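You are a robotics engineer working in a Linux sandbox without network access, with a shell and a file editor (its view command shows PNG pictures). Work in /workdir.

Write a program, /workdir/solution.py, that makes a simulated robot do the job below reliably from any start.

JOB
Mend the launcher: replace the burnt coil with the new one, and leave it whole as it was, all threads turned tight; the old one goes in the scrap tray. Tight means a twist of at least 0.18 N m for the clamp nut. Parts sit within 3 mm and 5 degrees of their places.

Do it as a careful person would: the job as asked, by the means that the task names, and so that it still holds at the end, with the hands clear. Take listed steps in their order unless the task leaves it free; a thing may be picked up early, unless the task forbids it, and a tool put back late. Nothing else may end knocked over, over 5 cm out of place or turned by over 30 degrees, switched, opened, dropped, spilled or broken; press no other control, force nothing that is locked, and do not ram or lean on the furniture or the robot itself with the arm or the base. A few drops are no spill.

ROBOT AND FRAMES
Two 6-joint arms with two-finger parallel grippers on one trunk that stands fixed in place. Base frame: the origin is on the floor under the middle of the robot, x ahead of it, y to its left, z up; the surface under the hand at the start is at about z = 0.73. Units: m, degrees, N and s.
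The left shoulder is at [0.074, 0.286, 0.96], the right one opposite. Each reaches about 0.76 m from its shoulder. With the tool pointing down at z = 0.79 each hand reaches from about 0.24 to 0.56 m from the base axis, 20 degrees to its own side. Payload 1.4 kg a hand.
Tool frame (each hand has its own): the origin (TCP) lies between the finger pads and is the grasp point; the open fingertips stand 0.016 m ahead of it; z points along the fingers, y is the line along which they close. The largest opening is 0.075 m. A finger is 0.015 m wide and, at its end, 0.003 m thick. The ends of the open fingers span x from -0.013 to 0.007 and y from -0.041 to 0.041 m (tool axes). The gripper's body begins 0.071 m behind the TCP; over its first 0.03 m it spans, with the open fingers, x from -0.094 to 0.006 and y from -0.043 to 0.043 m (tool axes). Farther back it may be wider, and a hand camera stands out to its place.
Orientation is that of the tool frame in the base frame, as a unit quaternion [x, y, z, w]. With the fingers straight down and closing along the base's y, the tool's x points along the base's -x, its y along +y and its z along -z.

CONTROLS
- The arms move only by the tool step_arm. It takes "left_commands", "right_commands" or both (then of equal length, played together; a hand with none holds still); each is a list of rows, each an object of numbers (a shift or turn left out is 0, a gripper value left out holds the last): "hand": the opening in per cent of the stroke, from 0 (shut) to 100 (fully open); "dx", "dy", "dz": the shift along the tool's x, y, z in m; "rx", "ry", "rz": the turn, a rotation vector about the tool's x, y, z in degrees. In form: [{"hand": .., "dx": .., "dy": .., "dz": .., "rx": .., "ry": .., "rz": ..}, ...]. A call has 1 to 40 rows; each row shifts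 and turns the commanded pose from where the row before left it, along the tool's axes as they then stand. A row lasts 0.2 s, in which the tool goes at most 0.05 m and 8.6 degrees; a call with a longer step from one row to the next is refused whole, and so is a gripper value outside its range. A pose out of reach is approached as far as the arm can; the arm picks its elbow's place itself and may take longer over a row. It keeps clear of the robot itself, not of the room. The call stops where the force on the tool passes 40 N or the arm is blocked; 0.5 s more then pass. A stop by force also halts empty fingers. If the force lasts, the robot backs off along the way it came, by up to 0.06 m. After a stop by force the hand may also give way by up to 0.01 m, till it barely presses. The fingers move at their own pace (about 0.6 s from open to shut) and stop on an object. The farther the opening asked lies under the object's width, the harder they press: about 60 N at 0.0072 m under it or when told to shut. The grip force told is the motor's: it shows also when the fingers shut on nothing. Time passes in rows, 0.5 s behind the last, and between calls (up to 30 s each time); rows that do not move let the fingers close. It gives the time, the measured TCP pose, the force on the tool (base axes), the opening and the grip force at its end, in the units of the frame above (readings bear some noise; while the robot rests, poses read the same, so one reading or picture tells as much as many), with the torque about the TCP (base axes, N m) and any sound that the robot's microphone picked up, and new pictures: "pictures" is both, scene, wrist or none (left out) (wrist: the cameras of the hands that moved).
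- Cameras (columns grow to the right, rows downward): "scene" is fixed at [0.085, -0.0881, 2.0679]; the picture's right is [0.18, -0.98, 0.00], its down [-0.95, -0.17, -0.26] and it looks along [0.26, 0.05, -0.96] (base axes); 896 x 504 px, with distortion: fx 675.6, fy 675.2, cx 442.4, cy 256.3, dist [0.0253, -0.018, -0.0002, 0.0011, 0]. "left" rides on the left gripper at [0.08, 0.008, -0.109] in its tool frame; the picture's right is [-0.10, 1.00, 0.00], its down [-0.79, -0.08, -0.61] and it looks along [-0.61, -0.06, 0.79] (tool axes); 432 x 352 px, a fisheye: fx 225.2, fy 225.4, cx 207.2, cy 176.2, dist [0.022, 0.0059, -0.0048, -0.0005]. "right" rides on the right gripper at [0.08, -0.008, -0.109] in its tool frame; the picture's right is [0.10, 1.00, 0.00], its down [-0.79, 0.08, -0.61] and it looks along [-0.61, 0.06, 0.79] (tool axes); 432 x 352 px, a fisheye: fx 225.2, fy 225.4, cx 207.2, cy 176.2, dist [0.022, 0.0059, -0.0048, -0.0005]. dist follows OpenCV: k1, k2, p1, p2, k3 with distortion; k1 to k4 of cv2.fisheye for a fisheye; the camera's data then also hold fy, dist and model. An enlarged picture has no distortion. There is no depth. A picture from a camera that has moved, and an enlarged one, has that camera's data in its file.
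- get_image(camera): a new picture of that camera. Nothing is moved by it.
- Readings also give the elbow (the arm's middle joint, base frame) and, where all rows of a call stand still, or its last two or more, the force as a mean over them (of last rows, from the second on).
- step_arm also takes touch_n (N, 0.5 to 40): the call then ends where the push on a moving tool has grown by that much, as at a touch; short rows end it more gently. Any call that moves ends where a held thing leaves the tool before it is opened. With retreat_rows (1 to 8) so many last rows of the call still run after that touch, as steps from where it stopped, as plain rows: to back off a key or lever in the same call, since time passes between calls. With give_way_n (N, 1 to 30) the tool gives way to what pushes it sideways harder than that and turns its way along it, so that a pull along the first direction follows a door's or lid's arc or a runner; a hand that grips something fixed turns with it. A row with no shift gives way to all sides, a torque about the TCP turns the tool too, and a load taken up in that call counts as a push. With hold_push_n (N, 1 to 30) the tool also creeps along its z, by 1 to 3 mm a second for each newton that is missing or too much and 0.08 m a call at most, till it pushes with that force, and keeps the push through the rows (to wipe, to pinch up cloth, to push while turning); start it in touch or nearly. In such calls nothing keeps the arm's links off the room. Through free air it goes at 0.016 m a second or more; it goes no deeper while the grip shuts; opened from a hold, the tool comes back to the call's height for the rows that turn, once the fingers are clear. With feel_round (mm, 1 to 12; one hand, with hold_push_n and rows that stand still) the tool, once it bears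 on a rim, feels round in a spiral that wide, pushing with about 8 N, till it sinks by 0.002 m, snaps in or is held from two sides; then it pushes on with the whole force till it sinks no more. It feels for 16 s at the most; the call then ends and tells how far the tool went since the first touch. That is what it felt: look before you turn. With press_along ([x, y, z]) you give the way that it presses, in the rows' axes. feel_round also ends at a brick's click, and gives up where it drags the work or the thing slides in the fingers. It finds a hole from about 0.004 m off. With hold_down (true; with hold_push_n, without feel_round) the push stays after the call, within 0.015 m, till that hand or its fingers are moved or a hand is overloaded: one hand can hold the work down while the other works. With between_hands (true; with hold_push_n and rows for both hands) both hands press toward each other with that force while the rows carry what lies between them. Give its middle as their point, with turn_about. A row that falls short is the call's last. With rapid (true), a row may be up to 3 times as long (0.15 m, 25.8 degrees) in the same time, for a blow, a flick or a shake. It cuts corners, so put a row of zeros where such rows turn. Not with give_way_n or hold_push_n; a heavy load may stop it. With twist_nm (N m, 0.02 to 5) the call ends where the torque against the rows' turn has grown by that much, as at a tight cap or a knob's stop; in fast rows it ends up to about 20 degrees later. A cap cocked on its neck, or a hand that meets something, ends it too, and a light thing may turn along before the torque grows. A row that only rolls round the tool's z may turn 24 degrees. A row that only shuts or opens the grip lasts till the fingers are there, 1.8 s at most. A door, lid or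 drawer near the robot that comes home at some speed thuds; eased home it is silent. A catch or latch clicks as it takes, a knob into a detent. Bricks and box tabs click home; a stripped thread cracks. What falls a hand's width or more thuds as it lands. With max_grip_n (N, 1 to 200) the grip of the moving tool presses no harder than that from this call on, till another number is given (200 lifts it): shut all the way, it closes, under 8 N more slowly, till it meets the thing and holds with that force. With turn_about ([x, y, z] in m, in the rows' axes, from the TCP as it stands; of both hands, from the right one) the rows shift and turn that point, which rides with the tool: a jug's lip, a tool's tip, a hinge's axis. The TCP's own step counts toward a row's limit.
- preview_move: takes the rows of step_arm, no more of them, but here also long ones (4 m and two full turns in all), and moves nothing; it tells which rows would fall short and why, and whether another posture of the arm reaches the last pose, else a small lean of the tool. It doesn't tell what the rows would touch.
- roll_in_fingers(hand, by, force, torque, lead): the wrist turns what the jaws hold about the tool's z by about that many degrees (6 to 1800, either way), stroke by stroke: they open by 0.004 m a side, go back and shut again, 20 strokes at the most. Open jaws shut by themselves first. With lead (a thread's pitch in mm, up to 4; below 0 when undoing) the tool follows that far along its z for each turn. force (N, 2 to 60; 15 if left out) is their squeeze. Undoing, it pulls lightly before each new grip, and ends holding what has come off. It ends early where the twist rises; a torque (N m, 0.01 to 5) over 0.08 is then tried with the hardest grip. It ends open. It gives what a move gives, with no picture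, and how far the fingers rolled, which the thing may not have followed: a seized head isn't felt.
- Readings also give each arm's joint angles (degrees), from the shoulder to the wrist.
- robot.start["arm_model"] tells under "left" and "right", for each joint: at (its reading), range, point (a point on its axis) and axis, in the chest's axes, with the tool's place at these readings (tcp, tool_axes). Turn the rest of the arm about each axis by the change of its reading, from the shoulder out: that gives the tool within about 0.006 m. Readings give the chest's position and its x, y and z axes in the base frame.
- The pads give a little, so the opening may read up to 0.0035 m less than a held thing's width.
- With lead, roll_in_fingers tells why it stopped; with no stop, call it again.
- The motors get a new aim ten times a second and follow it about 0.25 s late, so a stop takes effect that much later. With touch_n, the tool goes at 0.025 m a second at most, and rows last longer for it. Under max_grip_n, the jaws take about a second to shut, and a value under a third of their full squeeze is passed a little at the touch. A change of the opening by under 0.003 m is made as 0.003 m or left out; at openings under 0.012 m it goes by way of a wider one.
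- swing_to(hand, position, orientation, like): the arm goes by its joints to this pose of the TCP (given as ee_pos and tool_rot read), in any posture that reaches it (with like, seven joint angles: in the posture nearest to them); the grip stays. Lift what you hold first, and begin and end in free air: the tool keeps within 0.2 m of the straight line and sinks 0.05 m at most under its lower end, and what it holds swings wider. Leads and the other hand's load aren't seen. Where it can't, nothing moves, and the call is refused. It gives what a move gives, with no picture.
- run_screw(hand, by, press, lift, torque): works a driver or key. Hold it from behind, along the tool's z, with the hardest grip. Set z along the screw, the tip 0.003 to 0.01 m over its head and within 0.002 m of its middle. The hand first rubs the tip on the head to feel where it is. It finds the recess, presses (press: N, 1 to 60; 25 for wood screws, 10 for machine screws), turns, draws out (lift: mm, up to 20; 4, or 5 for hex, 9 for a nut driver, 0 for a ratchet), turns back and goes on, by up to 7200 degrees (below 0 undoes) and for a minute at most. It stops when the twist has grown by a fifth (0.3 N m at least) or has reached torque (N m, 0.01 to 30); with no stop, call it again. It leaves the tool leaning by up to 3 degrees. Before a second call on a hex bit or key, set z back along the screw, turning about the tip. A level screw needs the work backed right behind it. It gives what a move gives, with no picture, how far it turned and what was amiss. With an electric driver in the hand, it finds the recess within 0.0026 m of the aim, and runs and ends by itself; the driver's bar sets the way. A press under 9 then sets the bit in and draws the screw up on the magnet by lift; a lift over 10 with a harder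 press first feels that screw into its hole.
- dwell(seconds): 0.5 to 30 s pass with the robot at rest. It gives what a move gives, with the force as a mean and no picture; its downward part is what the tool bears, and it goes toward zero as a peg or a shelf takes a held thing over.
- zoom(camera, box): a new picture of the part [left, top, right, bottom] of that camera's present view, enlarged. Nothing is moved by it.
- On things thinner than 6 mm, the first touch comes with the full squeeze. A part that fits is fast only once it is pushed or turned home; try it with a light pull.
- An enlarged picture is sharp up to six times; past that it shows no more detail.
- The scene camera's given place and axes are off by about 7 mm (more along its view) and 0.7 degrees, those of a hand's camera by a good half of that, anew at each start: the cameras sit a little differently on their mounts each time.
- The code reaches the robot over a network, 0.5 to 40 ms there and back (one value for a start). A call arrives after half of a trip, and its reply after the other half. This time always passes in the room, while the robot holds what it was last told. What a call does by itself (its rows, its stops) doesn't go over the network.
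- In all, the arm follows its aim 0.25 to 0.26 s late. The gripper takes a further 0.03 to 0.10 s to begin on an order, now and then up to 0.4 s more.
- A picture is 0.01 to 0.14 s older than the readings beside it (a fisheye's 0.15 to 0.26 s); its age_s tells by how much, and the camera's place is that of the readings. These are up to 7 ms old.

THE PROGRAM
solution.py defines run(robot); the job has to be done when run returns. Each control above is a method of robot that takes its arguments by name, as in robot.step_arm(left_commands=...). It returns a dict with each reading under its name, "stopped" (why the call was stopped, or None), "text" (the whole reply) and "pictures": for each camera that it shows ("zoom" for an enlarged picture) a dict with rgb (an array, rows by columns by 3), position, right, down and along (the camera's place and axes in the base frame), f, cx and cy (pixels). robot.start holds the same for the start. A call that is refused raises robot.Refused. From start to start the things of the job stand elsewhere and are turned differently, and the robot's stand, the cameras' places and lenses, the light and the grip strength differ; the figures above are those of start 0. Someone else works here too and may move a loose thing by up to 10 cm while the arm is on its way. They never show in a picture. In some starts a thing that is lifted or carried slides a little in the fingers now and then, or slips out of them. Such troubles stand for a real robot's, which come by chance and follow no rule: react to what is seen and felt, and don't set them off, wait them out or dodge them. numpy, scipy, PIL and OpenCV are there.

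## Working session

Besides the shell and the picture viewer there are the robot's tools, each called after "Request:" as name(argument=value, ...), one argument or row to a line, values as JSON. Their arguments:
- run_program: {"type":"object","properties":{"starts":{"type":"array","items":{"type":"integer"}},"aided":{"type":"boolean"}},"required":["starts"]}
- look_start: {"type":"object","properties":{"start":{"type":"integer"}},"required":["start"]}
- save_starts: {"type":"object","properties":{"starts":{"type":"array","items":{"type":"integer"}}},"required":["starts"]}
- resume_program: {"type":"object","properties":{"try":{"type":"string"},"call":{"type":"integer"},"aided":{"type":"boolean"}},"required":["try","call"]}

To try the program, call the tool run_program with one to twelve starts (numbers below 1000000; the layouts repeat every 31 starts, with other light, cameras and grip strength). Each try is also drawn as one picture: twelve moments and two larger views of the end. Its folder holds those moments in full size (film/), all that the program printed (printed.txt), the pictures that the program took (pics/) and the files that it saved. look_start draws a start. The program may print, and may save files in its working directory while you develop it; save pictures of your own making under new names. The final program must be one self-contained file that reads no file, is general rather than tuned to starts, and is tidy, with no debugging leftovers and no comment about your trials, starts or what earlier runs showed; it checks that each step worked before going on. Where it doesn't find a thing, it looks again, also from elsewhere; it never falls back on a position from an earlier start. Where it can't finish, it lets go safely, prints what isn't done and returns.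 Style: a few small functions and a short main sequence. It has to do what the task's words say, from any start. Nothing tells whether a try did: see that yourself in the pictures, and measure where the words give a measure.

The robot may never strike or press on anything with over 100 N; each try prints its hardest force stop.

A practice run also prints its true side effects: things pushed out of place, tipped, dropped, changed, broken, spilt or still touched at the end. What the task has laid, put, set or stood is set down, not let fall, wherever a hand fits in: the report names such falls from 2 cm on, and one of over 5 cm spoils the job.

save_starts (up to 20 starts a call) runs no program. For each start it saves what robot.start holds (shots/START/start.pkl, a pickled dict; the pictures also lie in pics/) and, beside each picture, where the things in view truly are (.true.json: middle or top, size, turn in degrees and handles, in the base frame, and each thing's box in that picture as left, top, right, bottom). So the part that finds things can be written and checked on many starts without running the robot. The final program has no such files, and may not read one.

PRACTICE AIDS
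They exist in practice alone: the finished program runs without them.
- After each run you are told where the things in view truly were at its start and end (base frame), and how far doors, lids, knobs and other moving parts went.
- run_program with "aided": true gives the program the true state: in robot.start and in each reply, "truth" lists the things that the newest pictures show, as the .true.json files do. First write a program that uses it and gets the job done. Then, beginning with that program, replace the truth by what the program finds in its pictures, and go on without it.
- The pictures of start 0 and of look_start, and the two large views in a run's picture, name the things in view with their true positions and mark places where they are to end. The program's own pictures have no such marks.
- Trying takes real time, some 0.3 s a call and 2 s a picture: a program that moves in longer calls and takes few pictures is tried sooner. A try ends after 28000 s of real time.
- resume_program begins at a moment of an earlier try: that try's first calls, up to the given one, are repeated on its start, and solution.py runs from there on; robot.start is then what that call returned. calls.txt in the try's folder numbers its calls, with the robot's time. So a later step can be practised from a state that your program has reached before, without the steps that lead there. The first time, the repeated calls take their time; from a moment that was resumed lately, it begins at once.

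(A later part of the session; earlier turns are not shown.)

```bash
cd /workdir; cat src/a_vision.py src/b_models.py
```

```text
"""Mend the ball launcher: swap its burnt coil for the new one and clamp it tight again.

Things are found by fitting their shapes to the hand cameras' pictures. The launcher also serves as
the landmark from which each arm learns the error of its own readings.
"""
import contextlib
import copy
import functools
import itertools
from collections import namedtuple

import cv2
import numpy as np
from scipy.linalg import block_diag
from scipy.spatial import ConvexHull
from scipy.spatial.transform import Rotation

MM = 0.001
DEG = np.pi / 180
UP = np.array([0.0, 0.0, 1.0])
TABLE = 0.732
DICE = np.random.default_rng(0)


class Setback(Exception):
    """A step did not work out and is worth another try."""


class Stuck(Exception):
    """The job cannot be finished."""


# ---------------------------------------------------------------- poses (4 x 4 matrices)

def pose(place=(0, 0, 0), axes=None):
    out = np.eye(4)
    out[:3, 3] = place
    if axes is not None:
        out[:3, :3] = axes
    return out


def turn(axis, degrees):
    return pose(axes=Rotation.from_euler(axis, degrees, degrees=True).as_matrix())


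def rise(height):
    return pose((0, 0, height))


def inv(frame):
    return pose(-frame[:3, :3].T @ frame[:3, 3], frame[:3, :3].T)


def apply(frame, points):
    return np.asarray(points) @ frame[:3, :3].T + frame[:3, 3]


def unit(vectors):
    return vectors / (np.linalg.norm(vectors, axis=-1, keepdims=True) + 1e-12)


def to_twist(frame):
    return np.r_[frame[:3, 3], Rotation.from_matrix(frame[:3, :3]).as_rotvec()]


def from_twist(twist):
    return pose(twist[:3], Rotation.from_rotvec(twist[3:]).as_matrix())


def difference(to, start):
    """Shift and rotation vector from one pose to another, in base axes."""
    return np.r_[to[:3, 3] - start[:3, 3], Rotation.from_matrix(to[:3, :3] @ start[:3, :3].T).as_rotvec()]


def displaced(start, change):
    return pose(start[:3, 3] + change[:3], Rotation.from_rotvec(change[3:]).as_matrix() @ start[:3, :3])


def apart(a, b):
    """Distance, and angle in degrees, between two poses."""
    return np.linalg.norm(difference(a, b).reshape(2, 3), axis=1) / (1, DEG)


def heading(frame):
    """Turn about the vertical, in degrees, of a frame whose y is about level."""
    return np.degrees(np.arctan2(-frame[0, 1], frame[1, 1]))


def wrap(degrees):
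    return (degrees + 180) % 360 - 180


def on_table(place, degrees=0.0):
    return pose((place[0], place[1], TABLE)) @ turn("z", degrees)


def upward(tool):
    """The steepest way along the pads: straight up, unless the fingers close along a slant."""
    return unit(UP - tool[2, 1] * tool[:3, 1])


def above(tool, height):
    return pose(upward(tool) * height) @ tool


# ---------------------------------------------------------------- shapes

# Typical look of each surface: log brightness against the mat, log red/green, log blue/green.
PAINT = {
    "mat": (0.0, -0.2, 0.22), "wood": (0.3, 0.2, -0.27), "grey": (0.1, -0.04, 0.0),
    "steel": (0.25, -0.02, 0.02), "yellow": (0.05, 0.15, -0.76), "orange": (-0.15, 0.54, -0.46),
    "black": (-0.8, 0.0, 0.02), "hole": (-2.0, 0.0, 0.02), "brass": (0.1, 0.35, -0.7),
    "white": (0.4, 0.0, 0.0), "copper": (-0.4, 0.51, -0.47), "ring": (-0.6, 0.1, -0.25),
    "soot": (-1.0, 0.22, -0.16), "char": (-1.5, 0.08, -0.05), "red": (-0.3, 1.0, -0.06),
    "rust": (-0.9, 0.6, -0.5), "glare": (0.7, 0.0, 0.0),
}
BACKDROPS = np.array([PAINT[name] for name in ("mat", "wood", "grey", "grey")])
FAR = 9.0


class Solid:
    """A convex piece of a thing, given by its corners in mm."""

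    def __init__(self, corners, paint, traced=True):
        self.corners = np.asarray(corners, float) * MM
        self.paint = np.array(PAINT[paint])
        self.traced = traced
        hull = ConvexHull(self.corners)
        _, first = np.unique(hull.equations.round(5), axis=0, return_index=True)
        self.planes = hull.equations[first]
        ends, faces = [], []
        for i, neighbours in enumerate(hull.neighbors):
            for k, j in enumerate(neighbours):
                if i < j and hull.equations[i, :3] @ hull.equations[j, :3] < 0.9999:
                    ends.append(np.delete(hull.simplices[i], k))
                    faces.append(hull.equations[[i, j]])
        self.ends, self.faces = np.array(ends), np.array(faces)
        self.sharp = np.sum(self.faces[:, 0, :3] * self.faces[:, 1, :3], axis=1) < 0.6

    def edges_seen_from(self, eye):
        front = (self.faces[..., :3] @ eye + self.faces[..., 3] > 0).sum(axis=1)
        return self.corners[self.ends[(front == 1) | ((front == 2) & self.sharp)]]


def box(xs, ys, zs):
    return np.array(list(itertools.product(xs, ys, zs)), float)


def drum(radius, zs, sides=24):
    angles = np.arange(sides) * 2 * np.pi / sides
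    return np.array([(radius * np.cos(a), radius * np.sin(a), z) for z in zs for a in angles])


class Place(namedtuple("Place", "support offset depth", defaults=[0.0])):
    """A pose on a support (a thing, an arm, or None for the room); a part is guided for `depth` on its way in."""

    @property
    def pose(self):
        return self.support.pose @ self.offset if self.support else self.offset


class Thing:
    """A rigid thing: its solids and the place where it is believed to be.

    `likes` are the turns that leave it looking the same, `rests` the ways it can lie on a table
    (the proper one first) and `holds` the ways to grip it (the best one first).
    """

    def __init__(self, name, solids, colour=None, likes=(), rests=(np.eye(4),), holds=(), creased=True):
        self.name, self.solids, self.colour, self.creased = name, solids, colour, creased
        self.likes, self.holds, self.round, self.place = likes, holds, len(likes) > 8, None
        self.planes = np.vstack([s.planes for s in solids])
        self.starts = np.cumsum([0] + [len(s.planes) for s in solids[:-1]])
        edges = np.vstack([s.corners[s.ends] for s in solids])
        points = np.vstack([np.linspace(a, b, int(np.linalg.norm(b - a) / (6 * MM)) + 2) for a, b in edges])
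        self.points = points[np.unique((points / (2 * MM)).round(), axis=0, return_index=True)[1]]
        self.middle = (edges.min(axis=(0, 1)) + edges.max(axis=(0, 1))) / 2
        self.radius = np.linalg.norm(self.points - self.middle, axis=1).max()
        self.rests = [rise(max(-apply(rest, edges)[..., 2].min(), 0)) @ rest for rest in rests]

    def at(self, where):
        ghost = copy.copy(self)
        ghost.place = Place(None, where)
        return ghost

    def is_on(self, support):
        return self.place is not None and self.place.support is support

    @property
    def pose(self):
        return self.place.pose

    @property
    def centre(self):
        return apply(self.pose, self.middle)

    def fits(self, where, wanted, distance, degrees):
        """Whether two poses of this thing are the same to within these bounds."""
        if self.round:
            angle = np.degrees(np.arccos(np.clip(where[:3, 2] @ wanted[:3, 2], -1, 1)))
        else:
            angle = min(apart(where @ like, wanted)[1] for like in self.likes)
        return apart(where, wanted)[0] < distance and angle < degrees

    def squared(self, where):
        """The same pose, but a round thing that is tipped over is spun till its y is level."""
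        tipped = self.round and abs(where[2, 2]) < 0.97
        return where @ turn("z", np.degrees(np.arctan2(where[2, 1], where[2, 0]))) if tipped else where

    def lying_at(self, spot):
        """Poses in which the thing may lie on a level surface there, no two of them alike."""
        poses = []
        for rest in self.rests:
            for degrees in range(0, 360, 15):
                if degrees and self.fits(turn("z", degrees) @ rest, rest, MM, 1):
                    break
                poses.append(pose(spot) @ turn("z", degrees) @ rest)
        return poses

    def tumbled_at(self, spot):
        """Poses turned every which way, as after a fall."""
        turns = Rotation.from_quat(DICE.normal(size=(2400 // len(self.likes), 4)))
        return [pose(spot) @ self.rests[0] @ pose(axes=axes) for axes in turns.as_matrix()]

    def gap(self, points):
        """Least distance of these points from the thing; below zero where one is inside it."""
        local = apply(inv(self.pose), points)
        local = local[np.linalg.norm(local - self.middle, axis=1) < self.radius + 30 * MM]
        heights = local @ self.planes[:, :3].T + self.planes[:, 3]
        return np.maximum.reduceat(heights, self.starts, axis=1).min(initial=30 * MM)


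# ---------------------------------------------------------------- fitting shapes to pictures

class View:
    """An undistorted picture with the pose of its camera."""

    def __init__(self, rgb, focal, centre, where):
        self.rgb, self.f, self.centre, self.pose = rgb.astype(np.float32), focal, np.array(centre), where
        self.size = np.array(rgb.shape[1::-1])
        red, green, blue = cv2.split(np.log(cv2.GaussianBlur(self.rgb, (0, 0), 0.8) + 10))
        self.look = cv2.merge([0.35 * red + 0.5 * green + 0.15 * blue, red - green, blue - green])

    def shrunk(self, times):
        rgb = cv2.resize(self.rgb, None, fx=1 / times, fy=1 / times, interpolation=cv2.INTER_AREA)
        return View(rgb, self.f / times, (self.centre + 0.5) / times - 0.5, self.pose)

    def project(self, points):
        local = apply(inv(self.pose), points)
        return self.centre + self.f * local[..., :2] / np.maximum(local[..., 2:], 5 * MM)

    def rays(self, pixels):
        flat = (np.asarray(pixels, float) - self.centre) / self.f
        return np.concatenate([flat, np.ones_like(flat[..., :1])], axis=-1) @ self.pose[:3, :3].T

    def pixels(self, step):
        return np.stack(np.meshgrid(*(np.arange(0, n + step, step) for n in self.size)), axis=-1)

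    def shows(self, pixels, margin=3):
        return np.all((pixels >= margin) & (pixels < self.size - margin), axis=-1)


def sample(image, pixels):
    grid = pixels.reshape(len(pixels), -1, 2).astype(np.float32)
    values = cv2.remap(image, grid, None, cv2.INTER_LINEAR, borderMode=cv2.BORDER_REPLICATE)
    return values.reshape(pixels.shape[:-1] + (-1,))


def cast(view, things, pixels):
    """Depth, paint and surface normal of what the model shows at these pixels."""
    rays = view.rays(pixels)
    depth, paint, normal = np.full(len(rays), FAR), np.zeros((len(rays), 3)), np.zeros((len(rays), 3))
    for thing in things:
        normals = thing.planes[:, :3] @ thing.pose[:3, :3].T
        gaps = normals @ (view.pose[:3, 3] - thing.pose[:3, 3]) + thing.planes[:, 3]
        slopes = normals @ rays.T + 1e-12
        reach = -gaps[:, None] / slopes
        enter, leave = np.where(slopes < 0, reach, 0), np.where(slopes > 0, reach, FAR)
        for solid, first in zip(thing.solids, thing.starts):
            rows = slice(first, first + len(solid.planes))
            near = enter[rows].max(axis=0)
            hit = (near > 0) & (near < leave[rows].min(axis=0)) & (near < depth)
            depth[hit], paint[hit] = near[hit], solid.paint
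            normal[hit] = normals[rows][enter[rows][:, hit].argmax(axis=0)]
    return depth, paint, normal


def covered(view, things, pixels):
    return (cast(view, things, pixels.reshape(-1, 2))[0] < FAR).reshape(pixels.shape[:-1])


def edge_points(view, thing):
    """Evenly spread points on the thing's edges that face the camera, and their normals in the picture."""
    eye, spacing = view.pose[:3, 3], view.size[0] / 108
    edges = apply(thing.pose, np.vstack([s.edges_seen_from(apply(inv(thing.pose), eye))
                                         for s in thing.solids if s.traced]))
    ends = np.clip(view.project(edges), -view.size, 2 * view.size)
    run = np.r_[0, np.cumsum(np.linalg.norm(ends[:, 1] - ends[:, 0], axis=1))]
    along = np.interp(np.arange(spacing / 2, run[-1], spacing), run, np.arange(len(run)))
    start, stop = edges[along.astype(int)].transpose(1, 0, 2)
    points = start + (stop - start) * (along % 1)[:, None]
    across = unit(view.project(points + unit(stop - start) * 0.1 * MM) - view.project(points))[:, ::-1] * (1, -1)
    inside = view.shows(view.project(points)) & ((points - eye) @ view.pose[:3, 2] > 20 * MM)
    return points[inside], across[inside]


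def outline(view, thing, others):
    """The edge points that should show, their normals, and the change of look across for each backdrop."""
    points, across = edge_points(view, thing)
    probes = view.project(points) + np.array([-3.0, -0.3, 0.3, 3.0])[:, None, None] * across
    depth, paint, normal = (a.reshape((4, len(points)) + a.shape[1:])
                            for a in cast(view, [thing] + others, probes.reshape(-1, 2)))
    sides = np.where(depth[1:3, :, None, None] < FAR, paint[1:3, :, None], BACKDROPS)
    sides[normal[1:3] @ UP > 0.9, -1] = PAINT["glare"]
    change = unit((sides[1] - sides[0]) * (0.5, 1, 1)) * [[1], [0.85], [0.85], [0.75]]
    visible = depth[1:3].min(axis=0) > apply(inv(view.pose), points)[:, 2] * (1 - 4 / view.f) - 1.5 * MM
    plain = np.all((paint[0] == paint[1]) & (paint[2] == paint[3]), axis=1)
    before, bend, after = np.sum(normal[:-1] * normal[1:], axis=2)
    crease = (bend < 0.7) & (np.minimum(before, after) > 0.9) & thing.creased
    keep = visible & plain & (change[:, 0].any(axis=1) | crease)
    return points[keep], across[keep], change[keep]


def edge_score(view, pixels, across, change):
    """How well the picture shows the expected edges (rows) at the given pixels (columns), 0 to 1."""
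    step = sample(view.look, pixels + 1.5 * across[:, None]) - sample(view.look, pixels - 1.5 * across[:, None])
    step = step * (0.5, 1, 1)
    size = np.linalg.norm(step, axis=-1) + 1e-6
    match = np.maximum((change @ step.transpose(0, 2, 1)).max(axis=1), 0)
    score = np.maximum(match ** 2 / size, 0.5 * size * ~change[:, :1].any(axis=2))
    return score / (score + 0.15)


def find_edges(view, pixels, across, change, reach):
    """Offset in pixels from each model point to its edge in the picture, and a weight."""
    offsets = np.arange(-reach - 0.5, reach + 0.6, 0.5)
    line = pixels[:, None] + offsets[:, None] * across[:, None]
    score = strength = edge_score(view, line, across, change)
    if reach <= 3:
        side = across[:, None, ::-1] * (1, -1)
        step = sum(sample(view.rgb, line + k * side + 0.75 * across[:, None])
                   - sample(view.rgb, line + k * side - 0.75 * across[:, None]) for k in (-1, 0, 1))
        strength = np.linalg.norm(step, axis=-1)
    before, here, after = strength[:, :-2], strength[:, 1:-1], strength[:, 2:]
    merit = (here >= before) * (here > after) * score[:, 1:-1]
    best = (merit * np.sqrt(here) * np.exp(-0.5 * (offsets[1:-1] / reach) ** 2)).argmax(axis=1)
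    at = np.arange(len(best)), best
    shift = 0.25 * (after[at] - before[at]) / np.maximum(2 * here[at] - before[at] - after[at], 1e-6)
    return offsets[1:-1][best] + np.clip(shift, -0.25, 0.25), np.clip((merit[at] - 0.12) / 0.3, 0, 1)


def edge_slopes(view, points, across, frame):
    """How far the edge points move along their normals, in pixels, per unit of twist in the frame."""
    local, pixels = apply(inv(frame), points), view.project(points)
    return np.stack([np.sum((view.project(apply(frame @ from_twist(d), local)) - pixels) * across, axis=1) / 1e-5
                     for d in np.eye(6) * 1e-5], axis=-1)


def slide(view, thing, others, reach):
    """Shift the thing across the line of sight, by up to `reach`, to where it scores best: (score, pose)."""
    points, across, change = outline(view, thing, others)
    if len(points) < 20:
        return 0.0, thing.pose
    scale = apply(inv(view.pose), points)[:, 2].mean() / view.f
    most = int(np.clip(reach / scale / 1.5, 1, 16))
    steps = 1.5 * np.arange(-most, most + 1)
    shifts = np.stack(np.meshgrid(steps, steps), axis=-1).reshape(-1, 2)
    some = slice(None, None, len(points) // 100 + 1)
    score = edge_score(view, view.project(points)[some, None] + shifts, across[some], change[some]).mean(axis=0)
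    score *= 1 - 0.05 * np.sum(shifts ** 2, axis=1) / steps[-1] ** 2
    return score.max(), pose(view.pose[:3, :2] @ shifts[score.argmax()] * scale) @ thing.pose


Fit = namedtuple("Fit", "pose share info")
ROUGH, FINE = [[6, 5, 4], [4, 3, 2]], [[6, 5, 4], [3, 2.5, 2], [2, 2]]


def fit(view, thing, others, carried, spread, stages):
    """Move the thing, and those it carries, till its edges meet the picture's.

    `spread` is the expected error in mm and degrees, `stages` the search widths in pixels. Gives the
    pose, the share of the edges that were found, and the information matrix in the thing's frame.
    """
    prior = np.diag(1 / np.repeat(np.multiply(spread, (MM, DEG)), 3) ** 2)
    if thing.round:
        prior[5, 5] = 1e12
    where, info, share = thing.pose, prior, 0.0
    slack = np.clip(0.25 * MM * view.f / apart(where, view.pose)[0], 1, 2)
    for reaches in stages:
        riders = [t.at(where @ t.place.offset) for t in carried]
        points, across, change = outline(view, thing.at(where), others + riders)
        if len(points) < 20:
            return Fit(where, 0.0, prior)
        local = apply(inv(where), points)
        for reach in reaches:
            points, twist, step = apply(where, local), to_twist(inv(thing.pose) @ where), np.zeros(6)
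            slope = edge_slopes(view, points, across, where)
            miss, weight = find_edges(view, view.project(points), across, change, reach)
            for scale in (reach, reach / 2, reach / 4, reach / 4):
                trust = weight / (1 + ((miss - slope @ step) / scale) ** 2) ** 2 / max(reach / 2, 1) ** 2
                info = prior + slope.T @ (slope * trust[:, None])
                step = np.linalg.solve(info, slope.T @ (trust * miss) - prior @ twist)
            where = where @ from_twist(step)
            share = np.sum((weight > 0.1) & (np.abs(miss - slope @ step) < slack)) / (len(points) + 10)
    return Fit(where, share, info)


def recognise(view, thing, guesses, others, reach, carried=(), spread=(10, 5)):
    """The best fit that starts from one of the guessed poses, which may be off by up to `reach`."""
    coarse = view.shrunk(3)
    starts = sorted((slide(coarse, thing.at(guess), others, reach) for guess in guesses), key=lambda s: -s[0])
    best = Fit(guesses[0], 0.0, None)
    for _, where in starts[:3 + len(guesses) // 40] + [(0, guesses[0])]:
        where = fit(coarse, thing.at(where), others, carried, spread, ROUGH).pose
        best = max(best, fit(view, thing.at(where), others, carried, spread, FINE), key=lambda f: f.share)
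        if best.share > 0.85:
            break
    for farther in (-0.012, 0.012, -0.025, 0.025):
        where = pose((apply(best.pose, thing.middle) - view.pose[:3, 3]) * farther) @ best.pose
        best = max(best, fit(view, thing.at(where), others, carried, spread, FINE[1:]), key=lambda f: f.share)
    return best


# ---------------------------------------------------------------- the table seen from above

CELL = 3 * MM
GRID = np.stack(np.meshgrid(np.arange(0.15, 0.69, CELL), np.arange(-0.6, 0.55, CELL), indexing="ij"), axis=-1)
COLOURS = {
    "mat": lambda light, red, blue: blue - red > 0.17,
    "yellow": lambda light, red, blue: (blue < -0.35) & (red < -0.42 * blue),
    "red": lambda light, red, blue: (red > 0.4) & (abs(blue) < 0.28 * red),
    "orange": lambda light, red, blue: (red > 0.38) & (abs(blue + 0.85 * red) < 0.4 * red),
    "dark": lambda light, red, blue: np.clip(-light - 0.1, 0, 1) * ((-0.5 < blue) & (blue - red < 0.15) & (red < 0.7)),
}


def coloured(look, colour):
    return COLOURS[colour](*np.moveaxis(look, -1, 0))


def from_above(view, height, screens):
    """The look of each cell of the table at that height, and which cells show past the screening things."""
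    points = np.dstack([GRID, np.full(GRID.shape[:2], TABLE + height)])
    pixels = view.project(points)
    screened = cv2.dilate(covered(view, screens, view.pixels(4)).astype(np.float32), np.ones((3, 3)))
    seen = (view.shows(pixels) & (sample(screened, pixels / 4)[..., 0] < 0.5)
            & (apply(inv(view.pose), points)[..., 2] > 20 * MM))
    mat = coloured(view.look, "mat")
    return sample(view.look, pixels) - (np.median(view.look[mat | ~mat.any(), 0]), 0, 0), seen


def likely_spots(view, thing, screens, grounds):
    """Where on the table or the grounds there are patches of the thing's colour and size, the likeliest first."""
    height = min(apply(thing.rests[0], thing.middle)[2], 25 * MM)
    look, seen = from_above(view, height, screens)
    patches = np.dstack([coloured(look, colour) * seen for colour in (thing.colour, "mat")]).astype(np.float32)
    inner, outer = (cv2.GaussianBlur(patches, (0, 0), k * thing.radius / CELL) for k in (0.4, 1.2))
    nearby = np.exp(-np.sum((GRID - thing.centre[:2]) ** 2, axis=-1) / 0.15 ** 2) if thing.place else 0
    merit = (inner[..., 0] - outer[..., 0]) * (0.15 + outer[..., 1] + nearby)
    spots = []
    while merit.max() > 0.01 and len(spots) < 4:
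        spot = GRID.reshape(-1, 2)[merit.argmax()]
        for _ in range(4):
            near = np.linalg.norm(GRID - spot, axis=-1) < 1.2 * thing.radius
            spot, merit[near] = np.average(GRID[near], axis=0, weights=patches[near, 0] + 1e-6), 0
        if all(np.linalg.norm(spot - other[:2]) > thing.radius / 2 for other in spots):
            spots.append(np.r_[spot, TABLE + height])
    return [footing(view, spot, height, grounds) for spot in spots]


def footing(view, point, height, grounds):
    """The spot on the table or the grounds under a thing that shows at this point and is that high at its middle."""
    eye, pixel = view.pose[:3, 3], view.project([point])
    ray = view.rays(pixel)[0]
    level = max(TABLE, eye[2] + cast(view, grounds, pixel)[0][0] * ray[2])
    return eye + ray * (level + height - eye[2]) / ray[2] - UP * height


# ---------------------------------------------------------------- the things (sizes in mm)

# The tool's pose in the part's frame, the width gripped, and whether the grip is good for a close fit.
Hold = namedtuple("Hold", "tool width fine", defaults=[True])
HALF_TURN = [np.eye(4), turn("z", 180)]
LEANS = (25, 15, 33, 5, 40, -5)
STUD = 46 * MM
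PITCH = 1 * MM
THREAD = 6 * MM
NUT_HOME = 71.9 * MM
TIGHT = 0.38


def grip_at(frame, lean):
    """Tool pose whose pads close along the frame's y on its origin, the wrist leaning back to -x."""
    return frame @ turn("y", 180 - lean) @ rise(-9 * MM)


def holds_at(height, width):
    """The good grips, from above at that height."""
    return [Hold(grip_at(rise(height * MM), lean), width * MM) for lean in LEANS]


def holds_round(point, axis, width):
    """Makeshift grips for a part that has fallen: from all round a point, closing along that axis."""
    frames = [pose(np.multiply(point, MM)) @ turn("z", 90 * (axis == "x")) @ half for half in HALF_TURN]
    return [Hold(grip_at(frame, lean), width * MM, False) for frame in frames for lean in range(0, 360, 20)]


def make_launcher():
    """Its origin is on the table under the coil's seat; the rails run along y, the posts stand on x."""
    top = np.vstack([box((-62.05, 62.05), (-110, 110), [6.3]), box((-61, 61), (-109, 109), [6.2])])
    solids = [Solid(top, "steel"), Solid(box((-62, 62), (-109.9, 109.9), (0, 6.2)), "black", traced=False)]
    rail = (15.1, 6.3), (15.1, 33.3), (7.9, 33.3), (4.5, 26.6), (4.5, 6.3)
    post = drum(7.05, (6.3, 56.3), sides=6)[:, [1, 0, 2]]
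    stud = np.vstack([drum(3.05, (56.3, 70.5), sides=12), drum(2.1, [72], sides=12)])
    for s in (-1, 1):
        ys = (26 * s, 108.1 * s)
        solids += [Solid([(t * x, y, z) for y in ys for x, z in rail], "yellow") for t in (-1, 1)]
        solids += [Solid(box((-4.5, 4.5), ys, (6.3, 26.6)), "yellow"),
                   Solid(box((-26.4, 26.4), (23.6 * s, 26 * s), (6.3, 19.7)), "yellow"),
                   Solid(box((24.1 * s, 26.4 * s), (-26, 26), (6.3, 19.7)), "yellow")]
        solids += [Solid(corners + (s * STUD / MM, 0, 0), "steel") for corners in (post, stud)]
    return Thing("launcher", solids, "yellow", HALF_TURN)


def make_bridge():
    solids = [Solid(box((-7.45, 7.45), (-22.9, 22.9), (-12.2, 13.3)), "orange")]
    for s in (-1, 1):
        solids += [Solid(box((7.45 * s, 57.7 * s), (-10.9, 10.9), (-13.15, -7)), "orange"),
                   Solid(drum(4, (-13.17, -6.98), sides=16) + (s * STUD / MM, 0, 0), "rust")]
    holds = holds_at(3, 46) + holds_round((0, 0, 0), "y", 46) + holds_round((0, 17, 4), "x", 15)
    return Thing("clamp bridge", solids, "orange", HALF_TURN, [turn("x", a) for a in (0, 90, 180)], holds)


def make_nut():
    knob = np.vstack([drum(13.6, [-3.6]), drum(14, (-2.3, 7.9)), drum(13.17, [9])])
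    solids = [Solid(knob, "black"), Solid(drum(8.5, (-9, -3.6)), "brass"),
              Solid(drum(3.35, (-9.02, 9.02), sides=16), "hole")]
    holds = holds_at(4.6, 27) + holds_round((0, 0, 3.5), "y", 27) + holds_round((0, 0, -2), "y", 27)
    return Thing("clamp nut", solids, "dark", [turn("z", a) for a in range(0, 360, 15)],
                 [turn("y", a) for a in (0, 90, 180)], holds)


def make_coil(name, flange, wire, colour):
    """Its bore runs along y."""
    solids = [Solid(box((-22.6, 22.6), (17.9 * s, 21.95 * s), (-22.6, 22.6)), flange) for s in (-1, 1)]
    solids += [Solid(drum(radius, (-half, half))[:, [0, 2, 1]], paint)
               for radius, half, paint in ((20.05, 17.9, wire), (12.15, 22, "ring"))]
    holds = holds_at(14, 44) + holds_round((12, 0, 12), "y", 44) + holds_round((0, 18, 12), "x", 45)
    return Thing(name, solids, colour, [turn("y", a) @ half for a in range(0, 360, 90) for half in HALF_TURN],
                 [np.eye(4), turn("x", 90)], holds)


def make_tray():
    def ring(x, y, cut):
        quarter = np.array([(x, y - cut), (x - 0.3 * cut, y - 0.3 * cut), (x - cut, y)])
        half = np.vstack([quarter, quarter[::-1] * (-1, 1)])
        return np.vstack([half, -half])

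    outer, inner = ring(60, 50, 7), ring(57, 47, 4)
    walls = [Solid([(*rim[k], z) for rim in (outer, inner) for k in (i - 1, i) for z in (1, 28)], "red")
             for i in range(len(outer))]
    floor = Solid([(*corner, z) for corner in inner for z in (0, 4)], "red", traced=False)
    return Thing("scrap tray", walls + [floor], "red", HALF_TURN, creased=False)


@functools.lru_cache(maxsize=None)
def make_hand(opening):
    """The gripper in the tool frame; a finger's sections are (z, least x, most x, inner y, outer y)."""
    sections = [(16, -5.9, 6.5, 0, 2.9), (-10.9, -29.2, 6.7, 0.75, 7.5), (-36, -51.3, 6.6, 2.45, 18),
                (-50, -85, 8, 0, 27), (-75, -90, 8, 0, 27)]
    fingers = [Solid([(x, s * (opening / 2 + y), z) for z, *span in pair for x in span[:2] for y in span[2:]],
                     "black", traced=i < 2) for s in (-1, 1) for i, pair in enumerate(zip(sections, sections[1:]))]
    body = box((-94, 8), (-60, 60), (-130, -58))
    camera = [(x, y, z) for y in (-26, 26) for x, z in ((60, -96), (94, -96), (110, -115), (110, -140), (60, -140))]
    return Thing("hand", fingers + [Solid(corners, "black", traced=False) for corners in (body, camera)])


def make_platform():
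    """The robot's own table, on which its arms stand, in the base frame."""
    return Thing("platform", [Solid(box((-100, 165), (-450, 450), (800, 890)), "black")]).at(np.eye(4))
```

```bash
cd /workdir; cat src/c_arm.py src/d_bench.py
```

```text
# ---------------------------------------------------------------- the arms

JOINTS = [0, 1, 3, 4, 5, 6]
PARKING = {"right": (0.26, -0.42), "left": (0.26, 0.42)}
STROKE = 75 * MM
TOUCH = 3.5  # N beyond the joints' friction that tell of a contact
AMPLE = 1.75  # margin of reach within which a moving arm keeps closely to its path
JOINT_OFFSET = np.array([1, 2, 2, 2, 1, 1])  # how far each joint's reading may be off, in degrees
JOINT_SAG = np.array([0.2, 0.6, 0.6, 0.6, 0.5, 0.4])
JOINT_PLAY = np.array([0.1, 0.05, 0.05, 0.1, 0.1, 0.15])
SAG_SPAN = np.radians([120, 60, 80, 80, 80, 150])
State = namedtuple("State", "joints travel sightings jacobian fixed creep")


class Arm:
    """One arm. Poses are true ones: what its camera has seen teaches it the error of its readings."""

    def __init__(self, robot, side):
        self.robot, self.side = robot, side
        model = robot.start["arm_model"][side]
        chest = pose(robot.start["chest position"], np.transpose(robot.start["chest axes"]))
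        self.home = np.radians(model["at"])[JOINTS]
        self.limits = np.radians(model["range"])[JOINTS]
        self.pivots = apply(chest, model["point"])[JOINTS]
        self.axes = unit(np.array(model["axis"])[JOINTS] @ chest[:3, :3].T)
        self.flange = chest @ pose(model["tcp"], np.transpose(model["tool_axes"]))
        self.joints, self.travel = self.home, 0.0
        self.lessons, self.weights, self.sightings = [], [], 0
        self.take_in(robot.start)
        self.aim, self.at_rest, self.calibrated = self.read, True, False
        self.lens, self.white = robot.start["pictures"][side], np.ones(3)
        axes = Rotation.from_matrix(np.transpose([self.lens[key] for key in ("right", "down", "along")]))
        self.mount = inv(self.read) @ pose(self.lens["position"], axes.as_matrix())

    def take_in(self, reply):
        place, rotation, self.force, self.moment, self.opening, angles = (
            np.array(reply[f"{self.side}_{key}"])
            for key in ("ee_pos", "tool_rot", "contact_force", "moment", "gripper_width", "joint angles"))
        joints = np.radians(angles)[JOINTS]
        self.joints, self.travel = joints, self.travel + np.abs(joints - self.joints).sum()
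        self.read = pose(place, Rotation.from_quat(rotation).as_matrix())
        self.pose = displaced(self.read, self.error(joints))

    # Kinematics

    def forward(self, joints):
        """Tool pose and Jacobian at these joint angles."""
        chain, lines = np.eye(4), []
        swings = Rotation.from_rotvec(self.axes * (joints - self.home)[:, None]).as_matrix()
        for pivot, axis, swing in zip(self.pivots, self.axes, swings):
            lines.append((apply(chain, pivot), chain[:3, :3] @ axis))
            chain = chain @ pose(pivot - swing @ pivot, swing)
        tool = chain @ self.flange
        pivots, axes = np.transpose(lines, (1, 0, 2))
        return tool, np.hstack([np.cross(axes, tool[:3, 3] - pivots), axes]).T

    def inverse(self, reading, joints):
        """Joint angles, sought from the given ones, at which the tool's pose reads so; and whether they reach it."""
        for _ in range(15):
            now, jacobian = self.forward(joints)
            miss = difference(reading, now)
            if np.abs(miss).max() < 0.5 * MM:
                return joints, True
            step = np.linalg.solve(jacobian.T @ jacobian + 1e-4 * np.eye(6), jacobian.T @ miss)
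            joints = np.clip(joints + step / max(1, np.abs(step).max() / 0.6), *self.limits.T)
        return joints, False

    def solve(self, tool):
        """Joint angles for a true tool pose, and whether they reach it."""
        joints, _ = self.inverse(displaced(tool, difference(self.read, self.pose)), np.radians([0, 40, 90, 30, 90, 0]))
        return self.inverse(displaced(tool, -self.error(joints)), joints)

    def reaches(self, tool, margin=1.0):
        """Whether the arm gets there with its elbow bent, clear of its joints' stops and of the parked other arm."""
        joints, reached = self.solve(tool)
        bent = joints[2] > (20 + 16 * margin) * DEG
        alone = np.linalg.norm(tool[:2, 3] * (1, -1) - PARKING[self.side]) > 0.25
        return reached and bent and alone and np.abs(self.limits.T - joints).min() > (1 + 5 * margin) * DEG

    def within_reach(self, tool):
        """The pose, with the fingers tipped away from the shoulder as far as it takes to get there."""
        axis = unit(np.cross(tool[:3, 3] - self.pivots[0], UP))
        tipped = (displaced(tool, np.r_[0, 0, 0, axis * degrees * DEG]) for degrees in range(0, 40, 3))
        return next((p for p in tipped if self.reaches(p, 0.5)), tool)

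    def bearing(self, place):
        x, y = place[:2] - self.pivots[0, :2]
        return np.degrees(np.arctan2(y, x))

    # The error of the readings, as a Gaussian process over postures

    def state(self, joints):
        """How errors of the joints, the base and the camera's mount show at the tool in this posture."""
        tool, jacobian = self.forward(joints)
        yaw = np.r_[np.cross(UP, tool[:3, 3] - GRID.mean(axis=(0, 1)) @ np.eye(2, 3)), UP]
        level = np.column_stack([np.eye(6)[0] * MM, np.eye(6)[1] * MM, yaw * 0.15 * DEG])
        fixed = np.column_stack([12 * level, np.eye(6)[2] * 8 * MM,
                                 np.kron(np.diag([1.5 * MM, 0.5 * DEG]), tool[:3, :3])])
        return State(joints, self.travel + np.abs(joints - self.joints).sum(), self.sightings,
                     jacobian * DEG, fixed, 0.25 * level)

    @staticmethod
    def covariance(a, b):
        """Covariance of the errors in two states: fixed offsets, sag, play and the landmark's creep."""
        alike = np.exp(-0.5 * np.sum(((a.joints - b.joints) / SAG_SPAN) ** 2))
        recent = np.exp(-abs(a.travel - b.travel) / (40 * DEG))
        variance = JOINT_OFFSET ** 2 + JOINT_SAG ** 2 * alike + JOINT_PLAY ** 2 * recent
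        return ((a.jacobian * variance) @ b.jacobian.T + a.fixed @ b.fixed.T
                + min(a.sightings, b.sightings) * a.creep @ b.creep.T)

    def learn(self, tool, noise):
        """Take in the true tool pose that the camera has just measured, with its covariance."""
        self.sightings += 1
        noise = noise + np.diag(np.repeat([0.1 * MM, 0.07 * DEG], 3) ** 2)
        self.lessons.append((self.state(self.joints), difference(tool, self.read), noise))
        if len(self.lessons) > 50:
            postures = np.array([lesson[0].joints for lesson in self.lessons])
            gaps = np.abs(postures[:, None] - postures).sum(axis=2) + 99 * np.tri(len(postures))
            del self.lessons[gaps.min(axis=1).argmin()]
        states, errors, noises = zip(*self.lessons)
        joint = np.block([[self.covariance(a, b) for b in states] for a in states]) + block_diag(*noises)
        self.weights = np.linalg.solve(joint, np.concatenate(errors)).reshape(-1, 6)
        self.pose = displaced(self.read, self.error(self.joints))

    def error(self, joints):
        state = self.state(joints)
        return sum((self.covariance(state, lesson[0]) @ w for lesson, w in zip(self.lessons, self.weights)),
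                   np.zeros(6))

    def reading_for(self, tool):
        """What the arm will read when the tool is truly there."""
        return displaced(tool, -self.error(self.solve(tool)[0]))

    # Motion

    def play(self, aims, opening=None, **options):
        """Set the fingers, then run through commanded poses, a row each."""
        aims = aims if opening is None else [self.aim] + aims
        self.at_rest = False
        for first in range(0, len(aims), 40):
            rows = []
            for aim in aims[first:first + 40]:
                step = to_twist(inv(self.aim) @ aim) / np.repeat([1, DEG], 3)
                rows.append(dict(zip(("dx", "dy", "dz", "rx", "ry", "rz"), step.round(8).tolist())))
                self.aim = aim
            if opening is not None:
                rows[0]["hand"] = float(np.clip(100 * opening / STROKE, 0, 100))
            self.heed(self.robot.step_arm(**{f"{self.side}_commands": rows}, **options))

    def heed(self, reply):
        """Take in the reply to a move, which may have been cut short."""
        self.take_in(reply)
        trouble = reply["stopped"] or ("out of reach" in reply["text"] and "out of reach")
        if trouble:
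            self.aim = self.read
            raise Setback(f"the {self.side} arm: {trouble.split(';')[0]}")

    def restate(self):
        """Give the commanded pose anew as a whole, since the small errors of the rows add up."""
        if self.reaches(self.pose, 0):
            with contextlib.suppress(self.robot.Refused):
                self.heed(self.robot.swing_to(
                    hand=self.side, position=self.aim[:3, 3].tolist(),
                    orientation=Rotation.from_matrix(self.aim[:3, :3]).as_quat().tolist(),
                    like=np.insert(np.degrees(self.joints), 2, 0).tolist()))

    def move(self, *tools, pace=30 * MM, **options):
        """Go in straight lines through true poses. The tool would stray from them if the joints turned fast."""
        aims, joints = [self.aim], self.joints
        for tool in tools:
            before, joints = joints, self.solve(tool)[0]
            start, end = aims[-1], displaced(tool, -self.error(joints))
            rows = int(max(*apart(end, start) / (pace, 8), *np.abs(joints - before)[1:5] / (4 * DEG))) + 1
            aims += [displaced(start, difference(end, start) * (i + 1) / rows) for i in range(rows)]
        self.play(aims[1:], **options)

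    def lift(self, height, **options):
        self.move(above(self.pose, height), pace=8 * MM, **options)

    def settle(self, tool):
        """Nudge the command till the soft, sticky joints have really brought the tool there."""
        goal = self.reading_for(tool)
        for _ in range(4):
            if apart(goal, self.read)[0] > 7 * MM:
                raise Setback(f"the {self.side} hand is held up")
            if any(apart(goal, self.read) > (1.3 * MM, 0.8)):
                self.play([displaced(self.aim, 0.75 * difference(goal, self.read))])

    def descend(self, tool, stride, steer=True):
        """Go down to a true pose in even strides, which keeps the joints' lag steady, steering onto the line to it.

        Tells whether the tool came to bear on something first.
        """
        goal, limit, down = self.reading_for(tool), max(self.force[2], 1) + TOUCH, np.r_[-upward(tool), 0, 0, 0]
        for count in range(int(difference(goal, self.read) @ down / stride) + 6):
            miss = difference(goal, self.read)
            if miss @ down < 0.7 * MM or self.force[2] > limit:
                break
            step = down * np.clip(miss @ down, MM, stride) + (miss - miss @ down * down) * steer * (0.5 if count else 0.8)
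            self.play([displaced(self.aim, step / max(1, *apart(goal, self.read) / (40 * MM, 8)))])
        return self.force[2] > limit

    def ease(self):
        """Take the push off what the tool bears on."""
        for _ in range(8):
            if self.force[2] > 0.5:
                self.play([rise(MM) @ self.aim])

    def tug(self, newtons):
        """Pull up no harder than that. Tells whether what is gripped came along; if not, the pull is taken off."""
        aim = self.aim
        for height in (1.5, 3, 4.5, 6, 8, 10, 13, 16, 19):
            self.play([rise(height * MM) @ aim])
            if self.force[2] < -newtons:
                self.play([aim])
                return False
        return True

    def grip(self, newtons):
        self.play([], opening=0, max_grip_n=newtons)

    # Pictures

    def hand(self, opening=None):
        return make_hand(round(float(self.opening if opening is None else opening) / MM)).at(self.pose)

    def zoom(self, corners):
        if not self.at_rest:
            self.take_in(self.robot.dwell(seconds=0.5))
            self.at_rest = True
        picture = self.robot.zoom(camera=self.side, box=[int(c) for c in corners])["pictures"]["zoom"]
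        return View(picture["rgb"] / self.white, picture["f"], (picture["cx"], picture["cy"]), self.pose @ self.mount)

    def overview(self):
        return self.zoom(np.tile(self.lens["rgb"].shape[1::-1], 2) * (0.08, 0.03, 0.9, 0.6))

    def view(self, place, radius):
        """An enlarged picture of a ball of that radius, or None if the camera does not face it."""
        x, y, z = apply(inv(self.pose @ self.mount), place)
        lens, off_axis, size = self.lens, np.hypot(x, y) + 1e-9, np.array(self.lens["rgb"].shape[1::-1])
        middle = np.array([x, y]) * lens["f"] * np.arctan2(off_axis, z) / off_axis + (lens["cx"], lens["cy"])
        if np.any(np.abs(middle - size / 2) > size / 2 - 10) or off_axis > 1.6 * z:
            return None
        half = np.clip(lens["f"] * np.arctan(radius / np.hypot(off_axis, z)), 30, 150)
        return self.zoom(np.r_[np.maximum(middle - half, 0), np.minimum(middle + half, size)])


# ---------------------------------------------------------------- the work place: moving about and looking

SURE, VERY_SURE = 0.55, 0.64  # share of a thing's edges that must be found before a fit is believed
LOOKOUTS = [("right", 0.37, -0.06), ("left", 0.37, 0.17), ("right", 0.40, -0.30), ("right", 0.46, -0.14),
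            ("left", 0.47, 0.20), ("right", 0.28, -0.12), ("left", 0.28, 0.12)]


def aloft(x, y):
    return grip_at(on_table((x, y)) @ rise(0.25 - 0.4 * max(x - 0.4, 0)), 10)


def stamp(cells, points, value):
    return cv2.fillConvexPoly(cells, cv2.convexHull((points[:, ::-1] / CELL).round().astype(np.int32)), value)


class Bench:
    """The two arms and what they know of the things before them."""

    def __init__(self, robot):
        self.arms = {side: Arm(robot, side) for side in ("right", "left")}
        self.arm = self.arms["left"]
        self.launcher, self.tray, self.bridge = make_launcher(), make_tray(), make_bridge()
        self.burnt = make_coil("burnt coil", "soot", "char", "dark")
        self.new = make_coil("new coil", "white", "copper", "orange")
        self.nuts = [make_nut(), make_nut()]
        self.things = [self.launcher, self.tray, self.bridge, self.burnt, self.new, *self.nuts, make_platform()]
        self.coil_seat = Place(self.launcher, rise(33.5 * MM), 10 * MM)
        self.bridge_seat = Place(self.launcher, rise(69.9 * MM), 15.3 * MM)
        self.studs = [Place(self.launcher, pose((x, 0, NUT_HOME + THREAD)), 3.2 * MM) for x in (-STUD, STUD)]
        self.bare_mat = np.zeros(GRID.shape[:2], bool)

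    @property
    def load(self):
        return next((t for t in self.things if t.is_on(self.arm)), None)

    def known(self, *but):
        return [t for t in self.things if t.place and t not in but]

    # Moving about

    def use(self, arm):
        """Work with this arm from now on; the other one goes out of the way."""
        if arm is not self.arm:
            self.park()
            self.arm = arm

    def park(self):
        self.travel(aloft(*PARKING[self.arm.side]))

    def clearance(self, points, *but, table=TABLE):
        return min([points[:, 2].min() - table] + [t.gap(points) for t in self.known(*but)])

    def travel(self, tool):
        """Go up, across and down to a pose, high enough to clear what is in the way."""
        arm, load, start = self.arm, self.load, self.arm.pose
        body = np.vstack([arm.hand().points] + ([apply(load.place.offset, load.points)] if load else []))
        swing = wrap(heading(tool) - arm.bearing(tool[:3, 3])) - wrap(heading(start) - arm.bearing(tool[:3, 3]))
        spin = np.eye(6)[5] * swing * DEG
        change = difference(displaced(tool, -spin), start)
        distance = np.linalg.norm(change[:2])
        line = [displaced(displaced(start, s * change), s * spin)
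                for s in np.linspace(0, 1, int(max(distance / (25 * MM), abs(swing) / 7)) + 2)]
        lowest = TABLE + 0.11 if distance > 60 * MM and not load else min(start[2, 3], tool[2, 3])
        for height in lowest + np.arange(0, 0.16, 8 * MM):
            path = [rise(max(height - p[2, 3], 0)) @ p for p in line]
            if all(self.clearance(apply(p, body), load) > min(4 * MM + distance / 3, 14 * MM) for p in path):
                break
        arm.move(*map(arm.within_reach, path), tool)
        arm.restate()

    # Looking

    def calibrate(self):
        """Find where the camera really sits on the hand from the fingers' outline, and its tint from their grey."""
        arm = self.arm
        arm.play([], opening=STROKE)
        view = arm.view(arm.pose[:3, 3], 52 * MM)
        found = recognise(view, arm.hand(), [arm.pose], [], 12 * MM, spread=(5, 0.4))
        if found.share > SURE:
            arm.mount, arm.calibrated = inv(found.pose) @ arm.pose @ arm.mount, True
            pixels = view.pixels(8)
            grey = np.median(sample(view.rgb, pixels)[covered(view, [arm.hand().at(found.pose)], pixels)], axis=0)
            arm.white = grey / grey.mean()

    def take_bearings(self, found):
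        """Let the arm learn its true pose from the launcher as seen, unless it is the launcher that has moved."""
        arm, launcher = self.arm, self.launcher
        facing = launcher.pose[:3, 0] if launcher.place else (1, 0, 0)
        seen = found.pose @ turn("z", 0 if found.pose[:3, 0] @ facing > 0 else 180)
        level = on_table(seen[:3, 3], heading(seen))
        if not launcher.place:
            level[:2, 3] += (arm.pose - level @ inv(seen) @ arm.pose)[:2, 3]
        if not launcher.place or (arm.lessons and any(apart(level, launcher.pose) > (12 * MM, 3.5))):
            launcher.place = Place(None, level)
        to_tool = np.eye(6)
        to_tool[:3, 3:] = np.cross(np.eye(3), arm.pose[:3, 3] - seen[:3, 3]).T
        to_tool = to_tool @ np.kron(np.eye(2), found.pose[:3, :3])
        arm.learn(launcher.pose @ inv(seen) @ arm.pose, 4 * to_tool @ np.linalg.inv(found.info) @ to_tool.T)

    def measure(self, thing, guesses=None, reach=15 * MM):
        """The thing's pose as the working hand sees it near one of the guesses, or None if it is not there."""
        arm, guesses = self.arm, guesses or [thing.pose]
        view = arm.view(apply(guesses[0], thing.middle), 0.9 * thing.radius + reach)
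        if view is None:
            return None
        riders = [t for t in self.things if t.is_on(thing)]
        found = recognise(view, thing, guesses, self.known(thing, *riders) + [arm.hand()], reach, riders)
        if found.share < (VERY_SURE if thing is self.launcher else SURE):
            return None
        if thing is self.launcher:
            self.take_bearings(found)
            return thing.pose
        if thing is self.tray:
            eye, sight = view.pose[:3, 3], (found.pose - view.pose)[:3, 3]
            return on_table(eye + sight * (TABLE - eye[2]) / sight[2], heading(found.pose))
        return thing.squared(found.pose)

    def notice(self, thing, guesses=None, reach=15 * MM):
        """Measure a thing and note where it is. One that is still at its place on another thing stays on it."""
        seen = self.measure(thing, guesses, reach)
        if seen is not None and not (thing.place and thing.place.support and thing.fits(seen, thing.pose, 4 * MM, 6)):
            thing.place = Place(None, seen)
        return seen is not None

    def confirm(self, thing):
        """Look at a thing again from here; someone may have moved it."""
        expected = thing.pose
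        if not (self.notice(thing) and thing.fits(thing.pose, expected, 25 * MM, 20)):
            raise Setback(f"the {thing.name} is not where it was")

    def survey(self):
        """Take a wide picture, and note where it shows bare mat."""
        view = self.arm.overview()
        look, seen = from_above(view, 0, [self.arm.hand()] + self.known())
        self.bare_mat = np.where(seen, coloured(cv2.medianBlur(look.astype(np.float32), 3), "mat"), self.bare_mat)
        return view

    def spot(self, thing):
        """Look for a thing from where the hand is: first where it was, then all around."""
        if thing.place and self.notice(thing, reach=(20 if self.arm.lessons else 50) * MM):
            return True
        grounds = [t for t in (self.launcher, self.tray) if t.place and thing.holds]
        screens = [t for t in self.known(thing, *grounds) if not t.is_on(thing)] + [self.arm.hand()]
        spots = likely_spots(self.survey(), thing, screens, grounds)
        ways = [thing.lying_at, thing.tumbled_at] if thing.place and thing.holds else [thing.lying_at]
        return any(self.notice(thing, way(spot), 10 * MM + thing.radius / 4) for way in ways for spot in spots)

    def find(self, thing):
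        """See that a thing is still in its place, or look for it from one lookout after another, the nearest first."""
        lookouts = [lookout for lookout in LOOKOUTS if not self.load or lookout[0] == self.arm.side]
        if thing.place:
            if self.arm.lessons and self.notice(thing, reach=20 * MM):
                return
            lookouts.sort(key=lambda lookout: np.linalg.norm(thing.centre[:2] - lookout[1:] - (0.08, 0))
                          + 0.15 * (lookout[0] != self.arm.side))
        if not any(self.look_out(*lookout) and self.spot(thing) for lookout in lookouts):
            raise Setback(f"the {thing.name} is nowhere to be seen")

    def look_out(self, side, x, y):
        """Bring a hand over the table and let it take its bearings. Tells whether it has them."""
        self.use(self.arms[side])
        self.travel(aloft(x, y))
        if not self.arm.calibrated:
            self.calibrate()
        if self.arm.calibrated:
            self.spot(self.launcher)
        return bool(self.arm.lessons)

    def engage(self, arm):
        """Change to an arm, and see that it has its bearings."""
        self.use(arm)
        if not (arm.lessons or any(self.look_out(*lookout) for lookout in LOOKOUTS if lookout[0] == arm.side)):
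            raise Setback(f"the {arm.side} hand does not see the launcher")

    def room(self, part, lie):
        """For each cell of the table, how much bare mat would be left round the part if it lay there turned like that."""
        bare = cv2.morphologyEx(self.bare_mat.astype(np.uint8), cv2.MORPH_CLOSE, np.ones((5, 5)))
        for thing in self.known(part):
            stamp(bare, apply(thing.pose, thing.points)[:, :2] - GRID[0, 0], 0)
        footprint = stamp(np.zeros((49, 49), np.uint8), part.points @ lie[:2, :3].T + 24 * CELL, 1)
        return cv2.erode(cv2.distanceTransform(bare, cv2.DIST_L2, 5), footprint) * CELL

    def free_spot(self, part, lie, wish):
        """The spot with room for the part and the fingers that lies nearest to the wish."""
        lack = np.maximum(32 * MM - self.room(part, lie), 0)
        return GRID.reshape(-1, 2)[(np.linalg.norm((GRID - wish[:2]) * (2, 1), axis=-1) + 20 * lack).argmin()]
```

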